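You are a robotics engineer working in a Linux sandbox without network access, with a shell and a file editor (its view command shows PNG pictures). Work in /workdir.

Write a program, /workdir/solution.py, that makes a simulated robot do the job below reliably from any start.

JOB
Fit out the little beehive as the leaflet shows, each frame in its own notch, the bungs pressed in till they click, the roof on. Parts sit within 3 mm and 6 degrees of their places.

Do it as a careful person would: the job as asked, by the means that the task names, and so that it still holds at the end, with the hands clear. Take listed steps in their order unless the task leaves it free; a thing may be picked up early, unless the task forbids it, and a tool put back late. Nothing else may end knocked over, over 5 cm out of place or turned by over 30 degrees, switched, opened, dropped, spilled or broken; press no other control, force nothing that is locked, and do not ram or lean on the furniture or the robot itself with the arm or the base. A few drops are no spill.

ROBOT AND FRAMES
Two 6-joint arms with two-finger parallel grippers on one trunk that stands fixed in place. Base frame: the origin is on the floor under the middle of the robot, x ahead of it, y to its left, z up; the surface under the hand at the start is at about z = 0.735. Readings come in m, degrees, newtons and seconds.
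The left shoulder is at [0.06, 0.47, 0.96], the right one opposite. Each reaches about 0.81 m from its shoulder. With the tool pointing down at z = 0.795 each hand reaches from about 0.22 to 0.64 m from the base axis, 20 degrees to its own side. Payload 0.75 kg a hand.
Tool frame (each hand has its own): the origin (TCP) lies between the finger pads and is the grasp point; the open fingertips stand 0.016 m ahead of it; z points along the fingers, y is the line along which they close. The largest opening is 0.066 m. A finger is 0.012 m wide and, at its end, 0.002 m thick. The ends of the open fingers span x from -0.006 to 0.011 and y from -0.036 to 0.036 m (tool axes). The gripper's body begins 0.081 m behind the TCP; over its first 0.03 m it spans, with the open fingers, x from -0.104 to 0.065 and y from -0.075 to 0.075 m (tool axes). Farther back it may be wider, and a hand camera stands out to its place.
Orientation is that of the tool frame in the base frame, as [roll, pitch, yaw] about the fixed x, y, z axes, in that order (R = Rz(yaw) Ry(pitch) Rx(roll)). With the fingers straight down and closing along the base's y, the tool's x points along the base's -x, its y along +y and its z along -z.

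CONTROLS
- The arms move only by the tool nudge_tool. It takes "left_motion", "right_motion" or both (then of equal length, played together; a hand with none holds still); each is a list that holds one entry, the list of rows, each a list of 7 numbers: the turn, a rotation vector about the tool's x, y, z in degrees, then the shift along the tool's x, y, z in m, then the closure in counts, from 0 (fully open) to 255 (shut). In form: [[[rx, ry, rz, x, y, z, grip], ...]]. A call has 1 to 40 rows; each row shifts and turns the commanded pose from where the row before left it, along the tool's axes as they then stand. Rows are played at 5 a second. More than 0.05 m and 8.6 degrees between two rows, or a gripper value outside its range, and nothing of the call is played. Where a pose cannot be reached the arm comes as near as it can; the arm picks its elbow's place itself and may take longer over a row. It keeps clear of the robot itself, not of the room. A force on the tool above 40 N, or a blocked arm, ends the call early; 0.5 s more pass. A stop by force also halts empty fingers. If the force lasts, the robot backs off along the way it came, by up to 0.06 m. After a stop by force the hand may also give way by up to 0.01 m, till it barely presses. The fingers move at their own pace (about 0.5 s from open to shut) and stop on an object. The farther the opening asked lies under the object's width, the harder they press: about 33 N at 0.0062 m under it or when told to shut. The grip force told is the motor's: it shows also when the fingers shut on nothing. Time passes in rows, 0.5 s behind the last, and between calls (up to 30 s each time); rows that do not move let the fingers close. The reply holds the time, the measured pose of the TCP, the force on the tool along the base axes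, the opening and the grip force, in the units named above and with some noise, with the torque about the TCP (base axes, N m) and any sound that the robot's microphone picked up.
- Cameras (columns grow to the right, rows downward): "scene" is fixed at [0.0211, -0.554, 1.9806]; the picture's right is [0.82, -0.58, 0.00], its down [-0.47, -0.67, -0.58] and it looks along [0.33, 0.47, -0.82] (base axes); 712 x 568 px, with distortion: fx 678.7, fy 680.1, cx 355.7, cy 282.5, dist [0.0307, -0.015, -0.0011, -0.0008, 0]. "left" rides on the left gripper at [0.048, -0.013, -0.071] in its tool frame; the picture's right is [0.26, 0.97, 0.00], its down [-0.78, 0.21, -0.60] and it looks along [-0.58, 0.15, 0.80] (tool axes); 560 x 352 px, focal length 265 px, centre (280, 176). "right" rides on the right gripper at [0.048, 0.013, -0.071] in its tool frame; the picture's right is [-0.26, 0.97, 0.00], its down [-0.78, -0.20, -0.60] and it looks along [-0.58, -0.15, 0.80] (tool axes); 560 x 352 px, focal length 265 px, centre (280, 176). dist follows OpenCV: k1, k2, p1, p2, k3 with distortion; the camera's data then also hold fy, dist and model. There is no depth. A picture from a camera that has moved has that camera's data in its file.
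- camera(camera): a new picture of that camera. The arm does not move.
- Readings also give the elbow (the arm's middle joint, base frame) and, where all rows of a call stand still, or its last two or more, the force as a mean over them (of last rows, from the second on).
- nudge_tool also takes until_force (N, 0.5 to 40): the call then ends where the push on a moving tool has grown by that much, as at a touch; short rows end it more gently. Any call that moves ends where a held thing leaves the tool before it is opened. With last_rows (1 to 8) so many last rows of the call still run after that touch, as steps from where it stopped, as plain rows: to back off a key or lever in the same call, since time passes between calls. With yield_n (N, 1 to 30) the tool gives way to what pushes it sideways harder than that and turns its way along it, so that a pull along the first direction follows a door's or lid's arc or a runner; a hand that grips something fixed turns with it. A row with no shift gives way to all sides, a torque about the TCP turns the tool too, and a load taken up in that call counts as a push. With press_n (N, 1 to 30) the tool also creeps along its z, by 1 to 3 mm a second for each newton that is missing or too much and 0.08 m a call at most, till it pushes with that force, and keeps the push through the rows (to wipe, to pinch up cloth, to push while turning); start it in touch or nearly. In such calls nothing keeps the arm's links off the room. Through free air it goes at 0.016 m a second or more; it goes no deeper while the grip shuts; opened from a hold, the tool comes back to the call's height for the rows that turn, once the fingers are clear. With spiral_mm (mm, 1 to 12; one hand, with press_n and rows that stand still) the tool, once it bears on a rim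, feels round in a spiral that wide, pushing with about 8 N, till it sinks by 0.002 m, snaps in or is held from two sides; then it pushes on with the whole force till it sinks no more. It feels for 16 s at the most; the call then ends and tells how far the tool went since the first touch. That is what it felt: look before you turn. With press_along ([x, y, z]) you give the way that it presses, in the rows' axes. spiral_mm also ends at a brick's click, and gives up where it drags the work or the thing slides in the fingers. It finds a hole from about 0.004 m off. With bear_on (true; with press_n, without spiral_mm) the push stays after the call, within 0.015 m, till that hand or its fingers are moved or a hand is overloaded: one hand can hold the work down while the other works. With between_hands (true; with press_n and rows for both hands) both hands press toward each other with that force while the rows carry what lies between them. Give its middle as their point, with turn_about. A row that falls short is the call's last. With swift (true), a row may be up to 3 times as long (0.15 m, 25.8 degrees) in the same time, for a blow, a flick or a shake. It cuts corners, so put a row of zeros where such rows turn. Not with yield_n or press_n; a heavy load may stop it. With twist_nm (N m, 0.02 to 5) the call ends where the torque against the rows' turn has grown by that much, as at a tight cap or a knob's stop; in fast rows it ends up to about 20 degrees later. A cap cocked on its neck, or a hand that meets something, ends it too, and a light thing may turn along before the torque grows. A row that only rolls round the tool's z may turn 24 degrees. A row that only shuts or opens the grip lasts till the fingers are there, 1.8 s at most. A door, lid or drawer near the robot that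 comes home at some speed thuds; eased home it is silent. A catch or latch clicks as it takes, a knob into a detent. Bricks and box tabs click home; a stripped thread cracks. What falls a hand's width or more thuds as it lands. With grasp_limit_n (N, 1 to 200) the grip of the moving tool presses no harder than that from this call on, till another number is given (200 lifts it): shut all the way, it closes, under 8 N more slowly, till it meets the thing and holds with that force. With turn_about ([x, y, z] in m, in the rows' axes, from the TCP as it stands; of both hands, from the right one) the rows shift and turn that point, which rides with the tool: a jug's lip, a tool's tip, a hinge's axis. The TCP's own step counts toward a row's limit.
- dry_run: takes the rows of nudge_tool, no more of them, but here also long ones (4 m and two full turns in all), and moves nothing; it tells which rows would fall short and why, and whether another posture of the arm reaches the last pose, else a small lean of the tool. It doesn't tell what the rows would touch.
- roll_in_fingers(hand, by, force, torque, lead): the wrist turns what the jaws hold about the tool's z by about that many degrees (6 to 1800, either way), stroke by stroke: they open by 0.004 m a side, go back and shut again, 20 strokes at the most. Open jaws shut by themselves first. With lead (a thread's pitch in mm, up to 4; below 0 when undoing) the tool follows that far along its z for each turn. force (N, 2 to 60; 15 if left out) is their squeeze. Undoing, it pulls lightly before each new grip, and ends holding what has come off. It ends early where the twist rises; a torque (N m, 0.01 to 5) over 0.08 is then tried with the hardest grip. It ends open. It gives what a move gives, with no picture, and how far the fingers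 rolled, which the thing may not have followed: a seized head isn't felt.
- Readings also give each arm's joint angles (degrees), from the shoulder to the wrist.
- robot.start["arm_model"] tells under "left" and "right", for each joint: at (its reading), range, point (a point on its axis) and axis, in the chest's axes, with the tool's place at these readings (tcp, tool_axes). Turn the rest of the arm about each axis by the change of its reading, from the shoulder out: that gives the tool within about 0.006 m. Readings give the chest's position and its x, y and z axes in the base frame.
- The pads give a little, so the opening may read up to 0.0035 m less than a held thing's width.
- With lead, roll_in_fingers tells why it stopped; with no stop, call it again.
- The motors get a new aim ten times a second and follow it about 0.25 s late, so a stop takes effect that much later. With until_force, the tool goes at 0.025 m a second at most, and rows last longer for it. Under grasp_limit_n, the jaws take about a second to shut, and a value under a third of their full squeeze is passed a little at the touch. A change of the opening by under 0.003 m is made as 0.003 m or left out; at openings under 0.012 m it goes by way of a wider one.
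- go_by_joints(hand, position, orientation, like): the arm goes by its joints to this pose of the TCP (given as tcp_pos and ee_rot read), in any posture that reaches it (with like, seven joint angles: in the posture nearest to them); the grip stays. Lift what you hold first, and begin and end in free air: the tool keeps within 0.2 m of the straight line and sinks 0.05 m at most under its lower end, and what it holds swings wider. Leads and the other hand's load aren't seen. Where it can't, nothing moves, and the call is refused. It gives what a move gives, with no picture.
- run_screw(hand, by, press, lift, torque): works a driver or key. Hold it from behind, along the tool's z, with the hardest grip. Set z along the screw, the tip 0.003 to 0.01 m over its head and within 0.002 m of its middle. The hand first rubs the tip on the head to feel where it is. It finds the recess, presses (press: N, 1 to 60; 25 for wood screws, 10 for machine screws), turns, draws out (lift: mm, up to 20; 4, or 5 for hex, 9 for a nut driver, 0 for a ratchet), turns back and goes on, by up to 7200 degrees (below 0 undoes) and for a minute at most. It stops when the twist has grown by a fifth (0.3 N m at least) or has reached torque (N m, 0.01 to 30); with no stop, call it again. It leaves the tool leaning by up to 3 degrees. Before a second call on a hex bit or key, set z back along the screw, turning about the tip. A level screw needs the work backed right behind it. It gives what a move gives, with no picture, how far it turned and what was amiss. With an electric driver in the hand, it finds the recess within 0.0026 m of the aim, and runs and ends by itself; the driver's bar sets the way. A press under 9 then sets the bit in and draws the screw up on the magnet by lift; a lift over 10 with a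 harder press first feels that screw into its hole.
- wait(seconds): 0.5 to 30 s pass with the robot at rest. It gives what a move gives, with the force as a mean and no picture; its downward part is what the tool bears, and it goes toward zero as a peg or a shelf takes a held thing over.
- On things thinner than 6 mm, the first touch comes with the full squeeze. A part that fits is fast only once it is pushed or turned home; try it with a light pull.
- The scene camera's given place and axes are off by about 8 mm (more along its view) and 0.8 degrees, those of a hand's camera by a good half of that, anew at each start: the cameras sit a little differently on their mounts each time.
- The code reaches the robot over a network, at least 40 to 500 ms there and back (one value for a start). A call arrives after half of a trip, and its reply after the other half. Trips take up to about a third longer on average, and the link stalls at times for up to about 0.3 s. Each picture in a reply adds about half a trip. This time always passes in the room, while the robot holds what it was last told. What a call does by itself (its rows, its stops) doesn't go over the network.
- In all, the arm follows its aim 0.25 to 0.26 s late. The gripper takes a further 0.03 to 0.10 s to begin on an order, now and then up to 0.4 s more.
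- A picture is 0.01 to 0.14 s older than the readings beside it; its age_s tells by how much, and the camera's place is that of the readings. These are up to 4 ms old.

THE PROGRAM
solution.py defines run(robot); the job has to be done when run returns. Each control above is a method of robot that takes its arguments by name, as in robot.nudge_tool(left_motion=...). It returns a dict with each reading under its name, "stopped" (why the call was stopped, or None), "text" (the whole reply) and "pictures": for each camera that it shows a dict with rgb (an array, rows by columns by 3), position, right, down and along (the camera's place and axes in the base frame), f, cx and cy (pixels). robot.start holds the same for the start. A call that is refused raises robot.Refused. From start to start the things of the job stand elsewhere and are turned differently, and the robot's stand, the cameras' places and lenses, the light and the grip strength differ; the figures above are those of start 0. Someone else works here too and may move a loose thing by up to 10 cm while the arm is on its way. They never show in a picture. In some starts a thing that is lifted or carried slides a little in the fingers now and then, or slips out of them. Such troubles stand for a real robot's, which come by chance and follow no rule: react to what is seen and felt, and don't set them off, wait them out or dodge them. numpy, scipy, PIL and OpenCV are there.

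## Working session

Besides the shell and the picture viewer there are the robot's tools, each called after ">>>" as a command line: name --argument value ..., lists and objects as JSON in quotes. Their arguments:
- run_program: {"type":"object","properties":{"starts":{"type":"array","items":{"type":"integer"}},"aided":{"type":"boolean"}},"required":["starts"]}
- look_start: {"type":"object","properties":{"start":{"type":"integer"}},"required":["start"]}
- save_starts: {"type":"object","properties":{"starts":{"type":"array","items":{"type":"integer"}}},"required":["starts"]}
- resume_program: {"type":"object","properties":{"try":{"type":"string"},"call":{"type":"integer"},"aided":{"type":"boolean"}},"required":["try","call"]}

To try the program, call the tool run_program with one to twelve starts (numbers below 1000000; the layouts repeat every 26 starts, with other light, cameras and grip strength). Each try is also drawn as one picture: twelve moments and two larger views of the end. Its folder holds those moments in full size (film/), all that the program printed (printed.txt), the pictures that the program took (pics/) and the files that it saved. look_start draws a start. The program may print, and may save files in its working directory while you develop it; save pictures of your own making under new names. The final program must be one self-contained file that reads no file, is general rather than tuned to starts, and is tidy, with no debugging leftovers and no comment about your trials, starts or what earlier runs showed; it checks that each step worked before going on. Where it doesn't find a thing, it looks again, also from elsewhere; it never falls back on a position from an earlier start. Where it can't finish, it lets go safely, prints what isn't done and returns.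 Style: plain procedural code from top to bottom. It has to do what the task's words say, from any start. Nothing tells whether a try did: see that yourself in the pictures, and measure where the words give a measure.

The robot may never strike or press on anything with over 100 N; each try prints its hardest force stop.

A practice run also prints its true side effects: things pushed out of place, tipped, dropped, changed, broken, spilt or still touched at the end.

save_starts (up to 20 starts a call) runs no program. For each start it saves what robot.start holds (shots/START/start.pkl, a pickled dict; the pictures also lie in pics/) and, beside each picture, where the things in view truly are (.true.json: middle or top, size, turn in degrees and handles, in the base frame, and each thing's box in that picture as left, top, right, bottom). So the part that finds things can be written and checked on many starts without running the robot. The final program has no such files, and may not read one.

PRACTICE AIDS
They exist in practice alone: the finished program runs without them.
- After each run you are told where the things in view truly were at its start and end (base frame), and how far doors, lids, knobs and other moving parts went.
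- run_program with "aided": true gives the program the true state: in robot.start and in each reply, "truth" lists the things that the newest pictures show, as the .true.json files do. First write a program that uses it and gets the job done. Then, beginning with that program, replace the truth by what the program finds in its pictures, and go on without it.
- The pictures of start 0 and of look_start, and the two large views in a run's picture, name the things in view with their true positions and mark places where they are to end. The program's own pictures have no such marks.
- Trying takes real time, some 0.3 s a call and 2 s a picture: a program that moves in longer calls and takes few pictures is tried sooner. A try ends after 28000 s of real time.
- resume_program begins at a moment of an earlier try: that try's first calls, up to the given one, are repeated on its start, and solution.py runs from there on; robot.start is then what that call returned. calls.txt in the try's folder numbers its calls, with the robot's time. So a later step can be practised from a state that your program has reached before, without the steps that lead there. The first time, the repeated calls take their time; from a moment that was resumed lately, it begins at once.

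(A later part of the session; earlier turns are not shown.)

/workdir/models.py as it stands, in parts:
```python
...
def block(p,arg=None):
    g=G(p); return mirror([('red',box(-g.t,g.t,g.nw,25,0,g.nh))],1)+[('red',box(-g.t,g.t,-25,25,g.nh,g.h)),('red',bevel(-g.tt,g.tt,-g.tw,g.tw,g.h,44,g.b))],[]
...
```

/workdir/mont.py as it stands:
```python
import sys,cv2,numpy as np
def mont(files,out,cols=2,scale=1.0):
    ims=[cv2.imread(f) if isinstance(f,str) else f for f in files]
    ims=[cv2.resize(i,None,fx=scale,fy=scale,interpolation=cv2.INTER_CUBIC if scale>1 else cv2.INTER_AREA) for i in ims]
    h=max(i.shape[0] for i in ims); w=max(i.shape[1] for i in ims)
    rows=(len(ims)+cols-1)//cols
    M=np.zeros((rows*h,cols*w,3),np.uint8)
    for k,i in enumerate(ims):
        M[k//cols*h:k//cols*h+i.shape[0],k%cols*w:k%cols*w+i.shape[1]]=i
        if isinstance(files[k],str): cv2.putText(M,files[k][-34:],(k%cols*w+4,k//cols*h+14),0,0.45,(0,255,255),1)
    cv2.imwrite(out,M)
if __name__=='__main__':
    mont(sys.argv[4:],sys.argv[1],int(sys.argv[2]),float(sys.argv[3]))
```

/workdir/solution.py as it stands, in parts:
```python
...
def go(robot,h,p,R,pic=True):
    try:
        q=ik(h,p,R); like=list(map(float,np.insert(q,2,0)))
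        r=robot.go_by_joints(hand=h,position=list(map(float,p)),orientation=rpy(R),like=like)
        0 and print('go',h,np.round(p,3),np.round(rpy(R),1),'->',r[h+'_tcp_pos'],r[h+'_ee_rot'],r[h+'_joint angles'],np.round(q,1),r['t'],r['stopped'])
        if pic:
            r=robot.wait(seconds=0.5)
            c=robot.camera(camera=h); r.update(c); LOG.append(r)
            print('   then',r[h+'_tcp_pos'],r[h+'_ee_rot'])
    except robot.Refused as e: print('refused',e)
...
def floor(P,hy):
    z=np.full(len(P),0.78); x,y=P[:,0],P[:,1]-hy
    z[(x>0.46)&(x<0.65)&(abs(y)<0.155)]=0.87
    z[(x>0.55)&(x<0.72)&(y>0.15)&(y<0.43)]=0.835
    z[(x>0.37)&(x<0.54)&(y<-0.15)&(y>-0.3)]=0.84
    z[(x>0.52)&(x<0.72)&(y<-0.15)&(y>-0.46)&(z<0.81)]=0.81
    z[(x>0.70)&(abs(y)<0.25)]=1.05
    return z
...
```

```bash
cd /workdir && mkdir -p src && cat > src/a_geo.py <<'E'
"""Fits out the little beehive with two arms, guided by the cameras.

Every thing of the kit is a set of convex solids whose edges are fitted to the pictures. The hive
serves to calibrate both arms; then each part is found, gripped, measured in the fingers, put in
its place and checked there. Lengths are in m, those of the solids in mm, angles in degrees.
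"""
import cv2
import numpy as np
from scipy.spatial import ConvexHull
from scipy.spatial.transform import Rotation

random = np.random.default_rng(1)
X, Y, Z = np.eye(3)


# ---------------------------------------------------------------- poses

def turn(axis, degrees):
    """Rotation matrices about axis 0, 1 or 2."""
    angle = np.radians(degrees)
    i, j = (axis + 1) % 3, (axis + 2) % 3
    R = np.zeros(np.shape(angle) + (3, 3))
    R[..., axis, axis] = 1
    R[..., i, i] = R[..., j, j] = np.cos(angle)
    R[..., j, i], R[..., i, j] = np.sin(angle), -np.sin(angle)
    return R


def pose(R=np.eye(3), p=(0, 0, 0)):
    T = np.zeros(np.broadcast_shapes(R.shape[:-2], np.shape(p)[:-1]) + (4, 4))
    T[..., :3, :3], T[..., :3, 3], T[..., 3, 3] = R, p, 1
    return T


def shift(p):
    return pose(p=p)


def inverse(T):
    R = np.swapaxes(T[..., :3, :3], -1, -2)
    return pose(R, -(R @ T[..., :3, 3:])[..., 0])


def apply(T, points):
    return np.asarray(points) @ np.swapaxes(T[..., :3, :3], -1, -2) + T[..., None, :3, 3]


def as_pose(step):
    """The pose of a step: a shift and a rotation vector in radians."""
    return pose(Rotation.from_rotvec(step[..., 3:]).as_matrix(), step[..., :3])


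def as_step(T):
    return np.concatenate([T[..., :3, 3], Rotation.from_matrix(T[..., :3, :3]).as_rotvec()], -1)


def adjoint(T):
    """Carries a small step in the frame T over into the frame that T is given in."""
    R = T[:3, :3]
    return np.block([[R, np.cross(T[:3, 3], R.T).T], [0 * R, R]])


def spread(mm, degrees):
    """Standard deviations of a step."""
    return np.r_[np.broadcast_to(mm, 3) / 1000, np.radians(np.broadcast_to(degrees, 3))]


def covariance(mm, degrees, frame=np.eye(4)):
    """Covariance of a step whose deviations are given in another frame."""
    root = adjoint(frame) * spread(mm, degrees)
    return root @ root.T


def between(start, end, count):
    """Poses along the straight way from start to end, the start left out."""
    return start @ as_pose(np.linspace(0, 1, count + 1)[1:, None] * as_step(inverse(start) @ end))


def apart(A, B):
    """Distance and angle between two poses."""
    step = as_step(inverse(A) @ B)
    return np.linalg.norm(step[..., :3], axis=-1), np.degrees(np.linalg.norm(step[..., 3:], axis=-1))


E
cat > src/b_models.py <<'E'
# ---------------------------------------------------------------- shapes of the kit

def box(x0, x1, y0, y1, z0, z1):
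    return np.array([[x, y, z] for x in (x0, x1) for y in (y0, y1) for z in (z0, z1)], float)


def bevelled(x0, x1, y0, y1, z0, z1, by):
    return np.vstack([box(x0, x1, y0, y1, z0, z1 - by), box(x0 + by, x1 - by, y0 + by, y1 - by, z0, z1)])


def rounded(x0, x1, y0, y1, z0, z1, by):
    return np.vstack([box(x0, x1, y0 + by, y1 - by, z0 + by, z1 - by), box(x0 + by, x1 - by, y0, y1, z0 + by, z1 - by),
                      box(x0 + by, x1 - by, y0 + by, y1 - by, z0, z1)])


def ring(x, y, z, radius, count=24):
    angle = np.arange(count) * 2 * np.pi / count
    return np.c_[x + radius * np.cos(angle), y + radius * np.sin(angle), np.full(count, z)]


def turned(x, y, profile, count=24):
    return np.vstack([ring(x, y, z, radius, count) for z, radius in profile])


def mirrored(axis, *solids):
    flip = 1 - 2 * np.eye(3)[axis]
    return list(solids) + [(stuff, corners * flip) for stuff, corners in solids]


NOTCHES = [(97, 19.1), (63, 19.1), (29, 19.1), (-5, 19.1), (-39, 19.1), (-66, 11.1), (-95, 15.1)]


def hive_solids():
    """The hive: x leads from its entrance to its back, z up from its feet."""
    solids = [('teal', box(-66, 66, -127, 127, 13.6, 23.4)), ('teal', rounded(-85, -60, -40.2, 40.2, 12, 21.8, 2)),
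              ('black', box(-66.3, -66, -20, 20, 21.8, 33.8))]
    solids += mirrored(0, ('teal', box(59.9, 66, -114.9, 114.9, 23.4, 116.1)),
                       ('wood', box(49.8, 59.9, -114.9, 114.9, 23.4, 98.9)))
    solids += mirrored(1, ('teal', box(-66, 66, 114.9, 127, 23.4, 116.1)),
                       ('metal', box(-81.6, -66, 25.8, 31, 21.8, 39.8)),
                       ('metal', box(-81.6, -79.1, 18, 25.8, 21.8, 39.8)),
                       ('wood', rounded(-124.2, -60, 19.9, 36.2, 2, 11.8, 2)),
                       ('peg', turned(-101, 28, [(11.8, 2.9), (23.8, 2.9), (24.9, 2)], 12)),
                       *mirrored(0, ('wood', box(48, 62.5, 100.5, 116.8, 0, 13.6))))
    edges = [114.9] + [y + side * width / 2 for y, width in NOTCHES for side in (1, -1)] + [-114.9]
    for high, low in zip(edges[::2], edges[1::2]):
        crest = box(49.8, 59.9, low + (low > -114), high - (high < 114), 115, 117)
        solids += mirrored(0, ('wood', np.vstack([box(49.8, 59.9, low, high, 98.9, 115), crest])))
    return solids


def frame_solids(comb):
    return [('bar', box(-59, 59, -9, 9, 71, 82)), ('comb', box(-39, 39, -comb, comb, 7, 71)),
            ('wood', box(-39, 39, -8, 8, 0, 7))] + mirrored(0, ('wood', box(39, 45.5, -8, 8, 0, 71)))


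def holder_solids(x, y, height):
    return (mirrored(1, ('holder', box(-x, x, y - 3.3, y, 0, height)))
            + mirrored(0, ('holder', box(x - 3.3, x, 3.3 - y, y - 3.3, 0, height))))


def finger_solids(width):
    """The fingers in the tool's frame: a wedge, a bulge and a base each."""
    wedge = np.array([[8, 0.36, 16.2], [-1.55, 0.1, 15.6], [8, 1.85, 16.2], [-1.55, 1.6, 15.6],
                      [21, 7, -47], [-27.5, 7.2, -57], [21, 28.8, -47], [-27.5, 33, -57]])
    bulge = turned(14.5, -51.4, [(7.8, 12.9), (25, 12.9)], 16)[:, [0, 2, 1]]
    aside = Y * width * 500
    return mirrored(1, ('wedge', wedge + aside), ('bulge', bulge + aside), ('base', box(-25, 24, 8, 25, -68, -54) + aside))


SOLIDS = {
    'hive': hive_solids(),
    'block': [('red', box(-6, 6, -25, 25, 8, 30)), ('red', bevelled(-6, 6, -13, 13, 30, 44, 1))]
    + mirrored(1, ('red', box(-6, 6, 6, 25, 0, 8))),
    'landing': [('yellow', box(-19.5, 19.5, -40, 40, 0, 7.6)), ('yellow', bevelled(-19.5, -9.5, -18, 18, 7.6, 19.6, 1))],
    'honey': frame_solids(8),
    'brood': frame_solids(8),
    'foundation': frame_solids(1.5),
    'excluder': [('metal', box(-59, 59, -5, 5, 76.5, 87)), ('metal', box(-42.3, 42.3, -3, 3, 0, 8))]
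    + mirrored(0, ('metal', box(42.3, 48.2, -3, 3, 0, 76.5))),
    'feeder': [('green', box(-59, 59, -7, 7, 73.3, 84))] + mirrored(1, ('green', box(-46.8, 46.8, 13.8, 17, 0, 72.2)))
    + mirrored(0, ('green', box(43.6, 46.8, -13.8, 13.8, 0, 72.2))),
    'crown': [('wood', box(-66, 66, -127, 127, 5, 10.6)), ('wood', box(-57.6, 57.6, -7, 7, 10.6, 27.8))]
    + mirrored(0, ('wood', box(57.6, 66, -127, 127, 10.6, 30))) + mirrored(1, ('wood', box(-57.6, 57.6, 118.4, 127, 10.6, 30))),
    'bung': [('black', turned(0, 0, [(7, 13), (8, 14), (21, 14), (22, 13)])), ('black', turned(0, 0, [(0, 8.5), (7, 8.5)]))],
    'roof': [('teal', box(-76, 76, -137, 137, 0, 42)), ('teal', bevelled(-8, 8, -45, 45, 42, 59, 2))],
    'frame holder': holder_solids(50, 12.8, 12),
    'excluder holder': holder_solids(51.6, 6.6, 10),
    'board': [('grey', box(-175, 155, -440, 440, -9, 0))],
}
HOLES = {'landing': [ring(4, y, 7.6, 3.55, 16) for y in (-28, 28)], 'crown': [ring(0, y, 10.6, 9) for y in (-69.6, 69.6)]}


def build_model(solids, holes=(), gap=2.0):
    """Points along those edges of the solids that can show, and the solids' bounding planes."""
    planes, edges = [], [(a, b, Z, Z, -1) for hole in holes for a, b in zip(hole, np.roll(hole, 1, 0))]
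    for number, (_, corners) in enumerate(solids):
        hull = ConvexHull(corners)
        faces = hull.equations
        planes.append(faces[np.unique(faces.round(4) + 0.0, axis=0, return_index=True)[1]])
        for face, neighbours in enumerate(hull.neighbors):
            for corner, other in enumerate(neighbours):
                if other > face and faces[face, :3] @ faces[other, :3] < 0.9999:
                    ends = corners[np.delete(hull.simplices[face], corner)]
                    edges.append((*ends, faces[face, :3], faces[other, :3], number))
    start, end, first, second, solid = map(np.array, zip(*edges))
    length = np.linalg.norm(end - start, axis=1)
    count = np.maximum(1, np.round(length / gap)).astype(int)
    edge = np.repeat(np.arange(len(edges)), count)
    points = start[edge] + (end - start)[edge] * np.concatenate([(np.arange(n) + 0.5) / n for n in count])[:, None]
    first, second, solid = first[edge], second[edge], solid[edge]
    most = max(map(len, planes))
    planes = np.array([np.resize(faces, (most, 4)) for faces in planes])

    # An edge is gone where a solid of the same stuff continues one of its faces, or where it is buried.
    ways = np.array([first - second, second - first, first + second])
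    inside = np.array([(planes[..., :3] @ (points + 0.2 * way).T + planes[..., 3:]).max(1) < 0 for way in ways])
    inside &= np.arange(len(solids))[:, None] != solid
    beside = np.where(inside.any(1), inside.argmax(1), -1)
    filled = (beside >= 0).sum(0)
    stuff = np.array([name for name, _ in solids] + ['hole'])
    keep = (solid < 0) | (filled % 2 == 0) | ((filled == 1) & (stuff[beside[:2].max(0)] != stuff[solid]))
    outward = ways[np.where(beside[2] < 0, 2, np.where(beside[0] < 0, 0, 1)), np.arange(len(points))]
    samples = dict(points=points / 1000, along=((end - start) / count[:, None])[edge] / 1000, outward=outward / 4000,
                   first=first, second=second, stuff=stuff[solid], convex=(filled == 0) & (solid >= 0),
                   smooth=(solid >= 0) & ((first * second).sum(1) > 0.85))
    return dict({key: value[keep] for key, value in samples.items()}, planes=planes * [1, 1, 1, 0.001],
                boxes=np.array([[corners.min(0), corners.max(0)] for _, corners in solids]) / 1000)


MODELS = {kind: build_model(solids, HOLES.get(kind, ())) for kind, solids in SOLIDS.items()}


E
cat > src/c_vision.py <<'E'
# ---------------------------------------------------------------- fitting shapes to pictures

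def project(picture, points):
    """Pixels of points that are given in the camera's frame."""
    depth = np.maximum(points[..., 2], 1e-3)
    x, y = points[..., 0] / depth, points[..., 1] / depth
    if picture.get('dist') is not None:
        k1, k2, p1, p2 = picture['dist'][:4]
        r = np.minimum(x * x + y * y, 1)
        radial = 1 + k1 * r + k2 * r * r
        x, y = x * radial + 2 * p1 * x * y + p2 * (r + 2 * x * x), y * radial + p1 * (r + 2 * y * y) + 2 * p2 * x * y
    return np.stack([picture['f'] * x + picture['cx'], (picture.get('fy') or picture['f']) * y + picture['cy']], -1) - 0.5


def pixel_values(image, pixels, outside):
    column, row = np.moveaxis(np.round(pixels).astype(int), -1, 0)
    height, width = image.shape[:2]
    values = image[np.clip(row, 0, height - 1), np.clip(column, 0, width - 1)]
    values[(column < 2) | (column > width - 3) | (row < 2) | (row > height - 3)] = outside
    return values


def develop(shot):
    """A picture of the robot with what the fitting needs; 'view' takes points into the camera's frame."""
    axes = Rotation.from_matrix(np.array([shot['right'], shot['down'], shot['along']], float).T).as_matrix()
    return dict(shot, view=inverse(pose(axes, shot['position'])), hidden=np.zeros(shot['rgb'].shape[:2], bool),
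                log=cv2.GaussianBlur(np.log(shot['rgb'].astype(np.float32) + 30), (0, 0), 0.7), screens=[])


def hide_fingers(picture, tool_in_camera, width):
    mask = np.zeros(picture['hidden'].shape, np.uint8)
    for _, corners in finger_solids(width):
        outline = np.clip(project(picture, apply(tool_in_camera, corners / 1000)), -9000, 9000)
        cv2.fillConvexPoly(mask, cv2.convexHull(outline.round().astype(np.int32)), 1)
    picture['hidden'] = cv2.dilate(mask, np.ones((5, 5), np.uint8)) > 0


def screened(model, eye, points):
    """Which lines of sight from eye to the points pass through the model's solids."""
    planes = model['planes'].astype(np.float32)
    height = (planes[..., :3] @ eye.astype(np.float32) + planes[..., 3])[..., None]
    rise = planes[..., :3] @ (points - eye).T.astype(np.float32)
    crossing = -height / np.where(rise == 0, np.float32(1e-12), rise)
    return (np.where(rise < 0, crossing, 0).max(1) < np.where(rise >= 0, crossing, 1).min(1)).any(0)


def shown(picture, model, T, screens=(), in_view=True):
    """Edge points of the model at the pose T that the camera can see, about three pixels apart."""
    local = picture['view'] @ T
    eye = inverse(local)[:3, 3]
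    points = apply(local, model['points'])
    pixels = project(picture, points)
    first, second = (((eye - model['points']) * model[face]).sum(1) > 0 for face in ('first', 'second'))
    good = (points[:, 2] > 0.015) & (~model['smooth'] | (first != second)) & (first | second | ~model['convex'])
    if in_view:
        good &= ~pixel_values(picture['hidden'], pixels, True)
    index = np.flatnonzero(good)
    size = np.linalg.norm(project(picture, points[index] + model['along'][index] @ local[:3, :3].T) - pixels[index], axis=1)
    index = index[np.diff(np.floor(np.cumsum(np.minimum(size / 3, 1))), prepend=0) > 0]
    for other, place in [(model, T), *screens]:
        to_other = inverse(place) @ T
        index = index[~screened(other, apply(to_other, [eye])[0], apply(to_other, model['points'][index] + model['outward'][index]))]
    return index


def edge_offsets(picture, model, T, index, reach):
    """For each edge point: pixels to the nearest edge of the picture, its strength, and how a step of T moves the point."""
    local = picture['view'] @ T
    points = apply(local, model['points'][index])
    pixels = project(picture, points)
    tangent = project(picture, points + 0.1 * model['along'][index] @ local[:3, :3].T) - pixels
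    tangent /= np.linalg.norm(tangent, axis=1, keepdims=True) + 1e-12
    normal = np.c_[-tangent[:, 1], tangent[:, 0]]
    slope = np.c_[normal, -(normal * points[:, :2]).sum(1) / points[:, 2]] * (picture['f'] / points[:, 2:]) @ local[:3, :3]
    ticks = np.arange(-reach - 1, reach + 1.01, 0.5)
    line = pixels[:, None] + ticks[:, None] * normal[:, None]
    profile = sum(cv2.remap(picture['log'], (line + side * tangent[:, None]).astype(np.float32), None, cv2.INTER_LINEAR,
                            borderMode=cv2.BORDER_REPLICATE) for side in (-1.2, 0, 1.2))
    contrast = np.linalg.norm(profile[:, 2:] - profile[:, :-2], axis=2) / 3
    before, here, after, ticks = contrast[:, :-2], contrast[:, 1:-1], contrast[:, 2:], ticks[2:-2]
    peak = (here >= before) & (here > after) & (here > 0.03) & ~pixel_values(picture['hidden'], line[:, 2:-2], True)
    merit = peak * np.sqrt(np.minimum(here, 0.6)) * np.exp(-0.5 * (ticks / (0.6 * reach)) ** 2)
    best = np.arange(len(index)), merit.argmax(1)
    found = merit[best] > 0
    offset = ticks[best[1]] + 0.25 * (before - after)[best] / np.minimum((before - 2 * here + after)[best], -1e-6)
    return found * offset, found * np.minimum(here[best] / 0.15, 1), np.c_[slope, np.cross(model['points'][index], slope)]


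def refine(views, T, expected, doubt, reaches=(8, 5, 3, 2, 2)):
    """Fits a pose to the edges in views (picture, model, screens), given what was expected and with what covariance."""
    prior = np.linalg.inv(doubt)
    for number, reach in enumerate(reaches):
        if number % 2 == 0:
            indices = [shown(picture, model, T, screens) for picture, model, screens in views]
        found = [edge_offsets(picture, model, T, index, reach) for (picture, model, _), index in zip(views, indices) if len(index)]
        if not found:
            return dict(pose=expected, doubt=doubt, score=0.0, count=0, strain=0.0)
        offset, strength, jacobian = map(np.concatenate, zip(*found))
        away, step = as_step(inverse(expected) @ T), np.zeros(6)
        for scale in (0.5, 0.5, 0.3, 0.3):
            weight = strength / (1 + ((offset - jacobian @ step) / (scale * reach)) ** 2) ** 2 * 2 / reach ** 2
            information = jacobian.T * weight @ jacobian + prior
            step = np.linalg.solve(information, jacobian.T * weight @ offset - prior @ away)
        T = T @ as_pose(step)
    score = np.mean(strength * np.exp(-0.5 * ((offset - jacobian @ step) / 0.8) ** 2))
    return dict(pose=T, doubt=np.linalg.inv(information), score=score, count=len(offset), strain=(away + step) @ prior @ (away + step))


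def edge_maps(picture, blur):
    """How near each pixel lies to an edge, for each of twelve directions."""
    if ('edges', blur) not in picture:
        across, down = cv2.Sobel(picture['log'], -1, 1, 0) / 8, cv2.Sobel(picture['log'], -1, 0, 1) / 8
        a, b, c = (across * across).sum(2), (down * down).sum(2), (across * down).sum(2)
        strength, angle = np.clip((np.sqrt(a + b) - 0.02) / 0.1, 0, 1) * ~picture['hidden'], np.arctan2(2 * c, a - b)
        disc = cv2.getStructuringElement(cv2.MORPH_ELLIPSE, (2 * blur + 1, 2 * blur + 1))
        maps = [cv2.GaussianBlur(strength * np.maximum(np.cos(angle - k * np.float32(np.pi / 6)), 0) ** 6, (0, 0), 0.8) for k in range(12)]
        maps = np.dstack([cv2.GaussianBlur(cv2.dilate(one, disc), (0, 0), 0.6 * blur) for one in maps])
        maps[picture['hidden']] = maps[:2] = maps[-2:] = maps[:, :2] = maps[:, -2:] = 0.2
        picture['edges', blur] = maps
    return picture['edges', blur]


def rough_scores(picture, model, poses, index, blur):
    """How well these edge points lie on the picture's edges, for many poses."""
    maps, scores = edge_maps(picture, blur), []
    index = index[::len(index) // 90 + 1]
    for first in range(0, len(poses), 4000):
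        local = (picture['view'] @ poses[first:first + 4000]).astype(np.float32)
        pixels = project(picture, apply(local, model['points'][index].astype(np.float32)))
        tangent = project(picture, apply(local, (model['points'] + model['along'])[index].astype(np.float32))) - pixels
        direction = np.round(np.arctan2(tangent[..., 0], -tangent[..., 1]) * (12 / np.pi)).astype(int) % 12
        column, row = (np.clip(pixels[..., k] + 0.5, 0, maps.shape[1 - k] - 1).astype(int) for k in (0, 1))
        scores.append(maps[row, column, direction].sum(1) / max(len(index), 1))
    return np.concatenate(scores)


def search(views, expected, doubt, tries=3000, keep=5):
    """Like refine, but it first tries many poses that the covariance allows."""
    poses = expected @ as_pose(random.normal(size=(tries, 6)) @ np.linalg.cholesky(doubt).T)
    scores = sum(rough_scores(picture, model, poses, shown(picture, model, expected, screens), 4) for picture, model, screens in views)
    starts = [expected, *poses[np.argsort(-scores)[:keep]]]
    return max((refine(views, start, expected, doubt, (10, 8, 5, 3, 2, 2)) for start in starts),
               key=lambda fit: (fit['score'] - 0.3) * fit['count'] - fit['strain'] / 2)


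E
cat > src/d_arm.py <<'E'
# ---------------------------------------------------------------- the arms

HANDS = ('left', 'right')
OTHER = {'left': 'right', 'right': 'left'}
SIDE = {'left': -1, 'right': 1}
UPPER_ARM, FOREARM, TOOL = np.array([0.06, 0, 0.2999]), 0.3, 0.19973
STRAIGHT = np.degrees(np.arctan2(UPPER_ARM[0], UPPER_ARM[2]))
LOWEST, HIGHEST = np.array([-175, -104, 15, -175, 8, -175]), np.array([175, 70, 178, 175, 126, 175])
OPEN = 0.066
arms = {}


def shoulder(hand):
    return np.array([0.06, -0.47 * SIDE[hand], 0.96])


def linkage(hand, q):
    """Elbow, wrist and tool pose that an arm without faults has at the joint angles q."""
    q = np.moveaxis(q, -1, 0)
    upper = turn(2, SIDE[hand] * q[0]) @ turn(1, q[1])
    lower = upper @ turn(1, q[2])
    elbow = shoulder(hand) + upper @ UPPER_ARM
    wrist = elbow + FOREARM * lower[..., 2]
    R = lower @ turn(2, SIDE[hand] * q[3]) @ turn(1, q[4]) @ turn(2, SIDE[hand] * q[5])
    return elbow, wrist, pose(R, wrist + TOOL * R[..., 2])


def tool_pose(hand, q=None):
    """Where the tool truly is when the joints read q, or as they read now."""
    arm = arms[hand]
    return arm['base'] @ linkage(hand, (arm['q'] if q is None else q) + arm['offsets'])[2] @ arm['flange']


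def joints_for(hand, T):
    """Joint readings that bring the tool truly to the poses T; a straight elbow means out of reach."""
    arm = arms[hand]
    T = inverse(arm['base']) @ T @ inverse(arm['flange'])
    x, y, z = np.moveaxis(T[..., :3, 3] - TOOL * T[..., :3, 2] - shoulder(hand), -1, 0)
    upper, square = np.linalg.norm(UPPER_ARM), x * x + y * y + z * z
    bend = np.arccos(np.clip((square - upper ** 2 - FOREARM ** 2) / (2 * upper * FOREARM), -1, 1))
    lift = np.arctan2(np.hypot(x, y), z) - np.arctan2(FOREARM * np.sin(bend), upper + FOREARM * np.cos(bend))
    waist = np.arctan2(y, x)
    M = np.swapaxes(turn(2, np.degrees(waist)) @ turn(1, np.degrees(lift + bend)), -1, -2) @ T[..., :3, :3]
    q = np.degrees(np.stack([waist, lift, bend, np.arctan2(M[..., 1, 2], M[..., 0, 2]), np.arccos(np.clip(M[..., 2, 2], -1, 1)),
                             np.arctan2(M[..., 2, 1], -M[..., 2, 0])], -1))
    return q * [SIDE[hand], 1, 1, SIDE[hand], 1, SIDE[hand]] + [0, -STRAIGHT, STRAIGHT, 0, 0, 0] - arm['offsets']


def joint_room(q):
    """Degrees left to the nearest limit of a joint."""
    return np.minimum(q - LOWEST, HIGHEST - q).min(-1)


def derivative(function, values, size=0.01):
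    """Steps in its own frame that the pose function(values) makes for a change of each value."""
    back = inverse(function(values))
    return np.array([as_step(back @ function(values + size * unit)) for unit in np.eye(len(values))]).T / size


def note_pose(hand, read):
    """Sharpens the coarse joint readings with the finer reading of the tool's pose."""
    arm, noise = arms[hand], spread(0.1, 0.05)
    jacobian = derivative(lambda q: linkage(hand, q)[2], arm['q']) / noise[:, None]
    miss = as_step(inverse(linkage(hand, arm['q'])[2]) @ read) / noise
    arm['q'] = arm['q'] + np.linalg.solve(jacobian.T @ jacobian + np.eye(6) / 0.06 ** 2, jacobian.T @ miss)


def read_pose(hand, reply):
    return pose(Rotation.from_euler('xyz', reply[hand + '_ee_rot'], degrees=True).as_matrix(), reply[hand + '_tcp_pos'])


def note_readings(reply):
    for hand, arm in arms.items():
        arm['q'], arm['width'] = np.delete(reply[hand + '_joint angles'], 2), reply[hand + '_grip_width']
        note_pose(hand, read_pose(hand, reply))
    return reply


def lag(hand, q, way):
    """How far the soft joints rest from their command after moving this way (1, -1, or 0 for the middle)."""
    T = linkage(hand, q)[2]
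    lever = np.hypot(*(T[:3, 3] - 0.12 * T[:3, 2] - shoulder(hand))[:2])
    forward = np.array([-0.1, 1.3 * lever - 0.45, -0.2, -0.15, -0.05, -0.15])
    backward = np.array([0.1, 5.4 * lever - 0.05, 0.75, 0.15, 0.35, 0.15])
    return (forward + backward + way * (forward - backward)) / 2


def grip_counts(width):
    return int(round(255 * (1 - np.clip(width / OPEN, 0, 1))))


def send(robot, hand, commands, **options):
    """Leads the arm's command through these joint angles, a row each, or more where a row would be too long."""
    arm, rows, reached = arms[hand], [], []
    for command in commands:
        start = reached[-1] if reached else arm['command']
        length, angle = apart(linkage(hand, start)[2], linkage(hand, command)[2])
        count = int(max(length / 0.04, angle / 7, np.abs(command - start).max() / 9)) + 1
        way = np.linspace(start, command, count + 1)
        poses = linkage(hand, way)[2]
        steps = as_step(inverse(poses[:-1]) @ poses[1:])
        rows += np.c_[np.degrees(steps[:, 3:]), steps[:, :3], np.full(count, grip_counts(arm['grip']))].tolist()
        reached += list(way[1:])
    arm['sounds'] = ''
    for first in range(0, len(rows), 40):
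        reply = note_readings(robot.nudge_tool(**{hand + '_motion': [rows[first:first + 40]]}, **options))
        arm['command'] = reached[:first + 40][-1]
        arm['sounds'] += str(reply.get('sounds') or reply['text'])
        if reply['stopped']:
            arm['command'] = arm['q'] - lag(hand, arm['q'], 0)
            return False
    return True


def follow(robot, hand, path, touching=False):
    """Moves the joints along a path, taking up their play wherever one of them turns back."""
    arm = arms[hand]
    before = last = arm['q']
    behind, way, commands = before - arm['command'], np.zeros(6), []
    for q in path:
        way = np.where(np.abs(q - last) > 0.02, np.sign(q - last), way)
        needed = np.where(way != 0, lag(hand, q, way), behind)
        if np.abs(needed - behind).max() > 0.6:
            commands.append(last - behind - 0.9 * (needed - behind))
        commands.append(q - needed)
        last, behind = q, needed
    done = send(robot, hand, commands)
    if done and not touching:
        behind = arm['q'] - arm['command']
        possible = np.clip(behind, lag(hand, arm['q'], 1), lag(hand, arm['q'], -1))
        moved = (way != 0) & (np.ptp(np.vstack([before, path[:-1], arm['q']]), axis=0) > 0.1)
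        arm['command'] = arm['command'] + 0.8 * (behind - np.where(moved, lag(hand, arm['q'], way), possible))
    return done


def eased(start, end, hand):
    """Joint angles from start to end, slow at both ends."""
    length, angle = apart(tool_pose(hand, start), tool_pose(hand, end))
    count = int(max(length / 0.028, angle / 5, np.abs(end - start).max() / 5.5)) + 2
    return start + (end - start) * (1 - np.cos(np.linspace(0, np.pi, count + 1)[1:, None])) / 2


def slide(robot, hand, target, pace=0.008, touching=False):
    """Moves the tool straight to a pose near by."""
    start = tool_pose(hand)
    length, angle = apart(start, target)
    path = joints_for(hand, between(start, target, int(max(length / pace, angle / 3)) + 1))
    return follow(robot, hand, np.clip(path, LOWEST, HIGHEST), touching)


def set_grip(robot, hand, width, **options):
    arms[hand]['grip'] = width
    return send(robot, hand, [arms[hand]['command']], **options)


def start_arms(robot):
    for hand in HANDS:
        camera = inverse(develop(robot.start['pictures'][hand])['view'] @ read_pose(hand, robot.start))
        arms[hand] = dict(base=np.eye(4), offsets=np.zeros(6), flange=np.eye(4), given_camera=camera, camera=camera,
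                          grip=OPEN, held=None)
    note_readings(robot.start)
    for hand, arm in arms.items():
        arm['command'] = arm['q'] - lag(hand, arm['q'], 0)


E
cat > mk.sh <<'E'
#!/bin/bash
# mk.sh [extra run file]: concatenates src parts
cd /workdir
cat src/[a-y]_*.py > core.py
if [ -n "$1" ]; then cat core.py dbg.py "$@" > solution.py; else cat core.py src/z_run.py > solution.py; fi
python3 -c "import ast;ast.parse(open('solution.py').read())"
E
chmod +x mk.sh; touch dbg.py; cat src/[a-y]_*.py > core.py; time python3 -c "
import core,pickle
print({k:len(m['points']) for k,m in core.MODELS.items()})
st=pickle.load(open('shots/3/start.pkl','rb')); print(list(st)); print({k:v for k,v in st['pictures']['scene'].items() if k!='rgb'}); print({k:v for k,v in st['pictures']['left'].items() if k!='rgb'})
L=pickle.load(open('runs/011_start16/log.pkl','rb')); print(list(L[0])); print(L[0]['text'])"
```

```text
{'hive': 5044, 'block': 314, 'landing': 414, 'honey': 1064, 'brood': 1064, 'foundation': 1088, 'excluder': 780, 'feeder': 1060, 'crown': 1888, 'bung': 528, 'roof': 1286, 'frame holder': 528, 'excluder holder': 480, 'board': 2436}
['stopped', 'text', 't', 'left_tcp_pos', 'left_ee_rot', 'left_wrist_force', 'left_torque', 'left_grip_width', 'left_grip_force', 'left_joint angles', 'left_elbow', 'right_tcp_pos', 'right_ee_rot', 'right_wrist_force', 'right_torque', 'right_grip_width', 'right_grip_force', 'right_joint angles', 'right_elbow', 'chest position', 'chest axes', 'pictures', 'arm_model']
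{'position': array([ 0.1515, -0.6486,  1.6455]), 'right': array([ 0.8228, -0.5683,  0.    ]), 'down': array([-0.4482, -0.649 , -0.6147]), 'along': array([ 0.3493,  0.5058, -0.7887]), 'f': 487.7, 'cx': 355.7, 'cy': 282.5, 'fy': 488.7, 'dist': array([ 0.0307, -0.015 , -0.0011, -0.0008,  0.    ]), 'model': 'radial', 'age_s': 0.048}
{'position': array([0.3291, 0.641 , 1.1162]), 'right': array([-0.2558,  0.9666, -0.0098]), 'down': array([0.7953, 0.2161, 0.5664]), 'along': array([ 0.5496,  0.1371, -0.8242]), 'f': 265.2, 'cx': 280.0, 'cy': 176.0, 'age_s': 0.031}
['stopped', 'text', 't', 'left_tcp_pos', 'left_ee_rot', 'left_wrist_force', 'left_mean force', 'left_torque', 'left_grip_width', 'left_grip_force', 'left_joint angles', 'left_elbow', 'right_tcp_pos', 'right_ee_rot', 'right_wrist_force', 'right_mean force', 'right_torque', 'right_grip_width', 'right_grip_force', 'right_joint angles', 'right_elbow', 'chest position', 'chest axes', 'pictures', 'taken', 'tag', 'h']
taken
real	0m0.656s
user	0m0.817s
sys	0m0.171s
```

```bash
cd /workdir && python3 -c "
from mont import mont
mont([f'shots/{s}/pics/000_scene.png' for s in (1,2,3,5,7,9,13,17,23)],'v/a.png',3,0.72)"
```

```text
(no output)
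```

View /workdir/v/a.png

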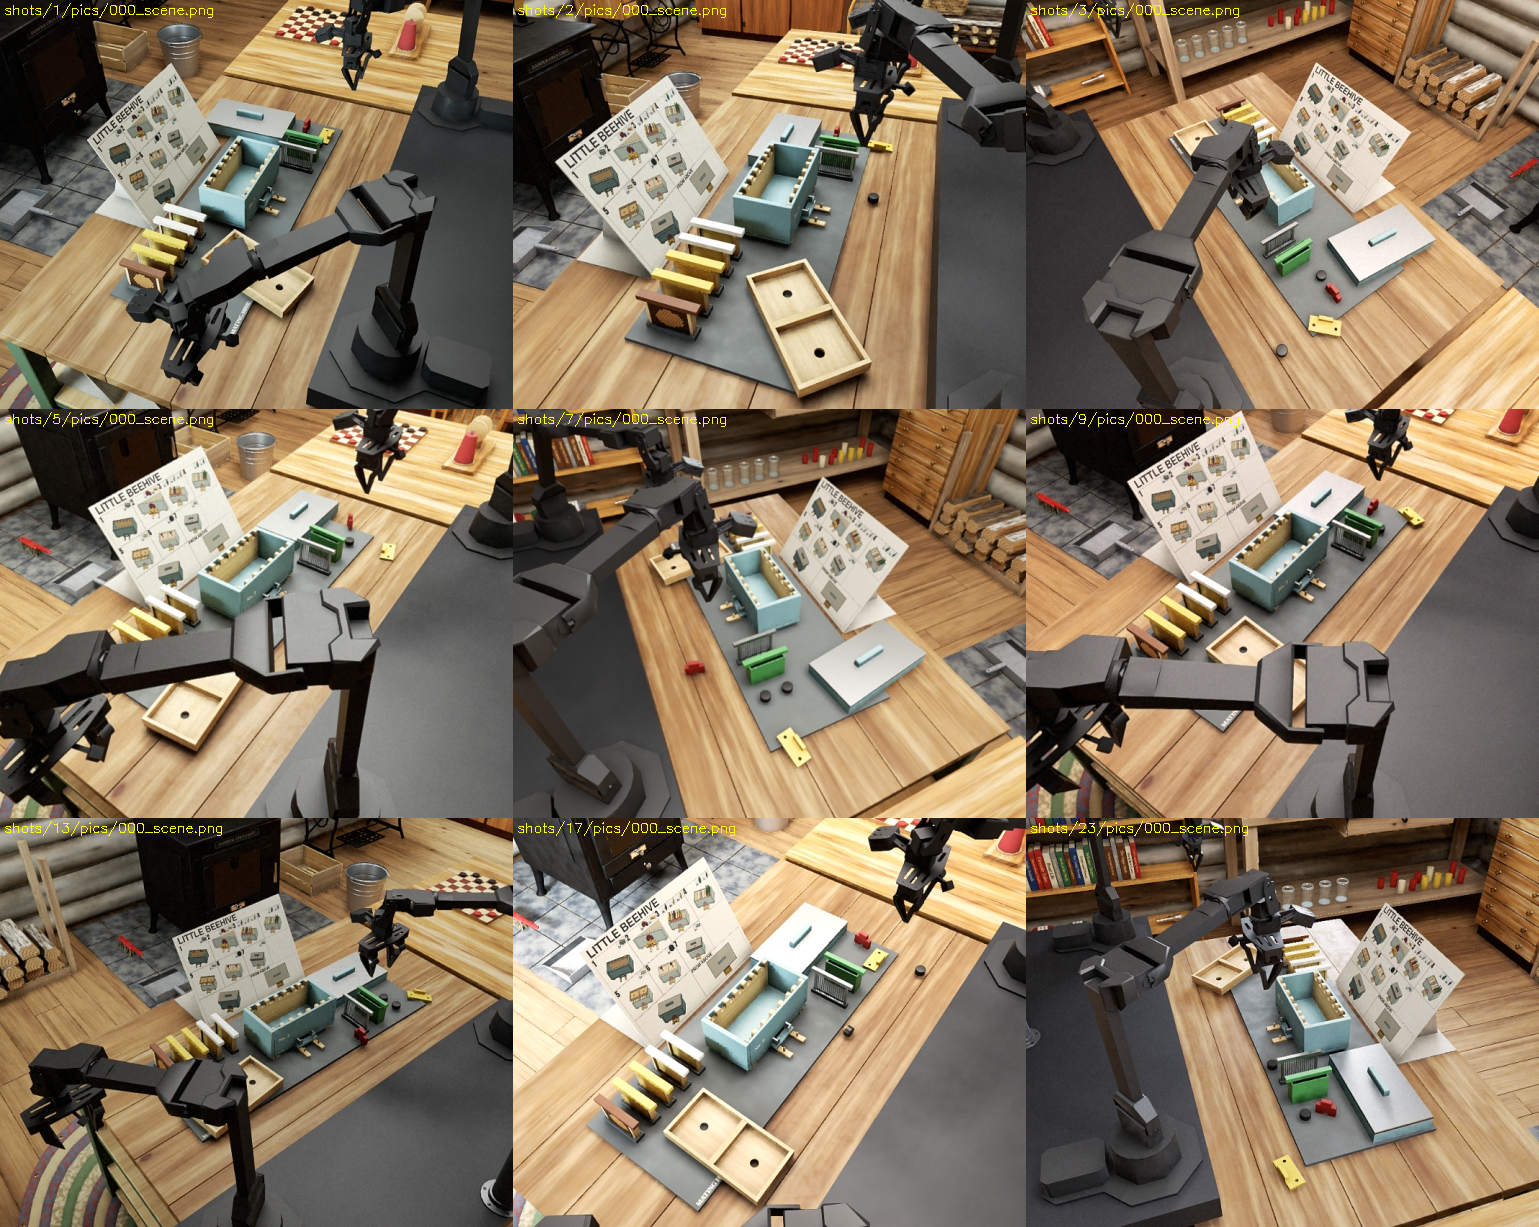

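```bash
cd /workdir; ls; ls src runs; cat mk.sh
```

```text
bundle.py
core.py
dbg.py
dyn.py
dyn2.py
dyn3.py
explore_head.py
fing.py
head2.py
head3.py
k0.py
kin.py
mk.sh
models.py
mont.py
pics
plot.py
runs
shots
show.py
solution.py
src
start0
t1.py
t10.py
t11.py
t12.py
t13.py
t14.py
t15.py
t2.py
t3.py
t4.py
t5.py
t6.py
t7.py
t8.py
t9.py
truth.py
v
vis.py
zoom.py
runs:
002_start1
004_start18
005_start18
006_start18
007_start18
008_start18
008_start3
009_start1
009_start16
009_start2
010_start16
011_start16
012_start16
012_start4

src:
a_geo.py
b_models.py
c_vision.py
d_arm.py
#!/bin/bash
# mk.sh [extra run file]: concatenates src parts
cd /workdir
cat src/[a-y]_*.py > core.py
if [ -n "$1" ]; then cat core.py dbg.py "$@" > solution.py; else cat core.py src/z_run.py > solution.py; fi
python3 -c "import ast;ast.parse(open('solution.py').read())"
```

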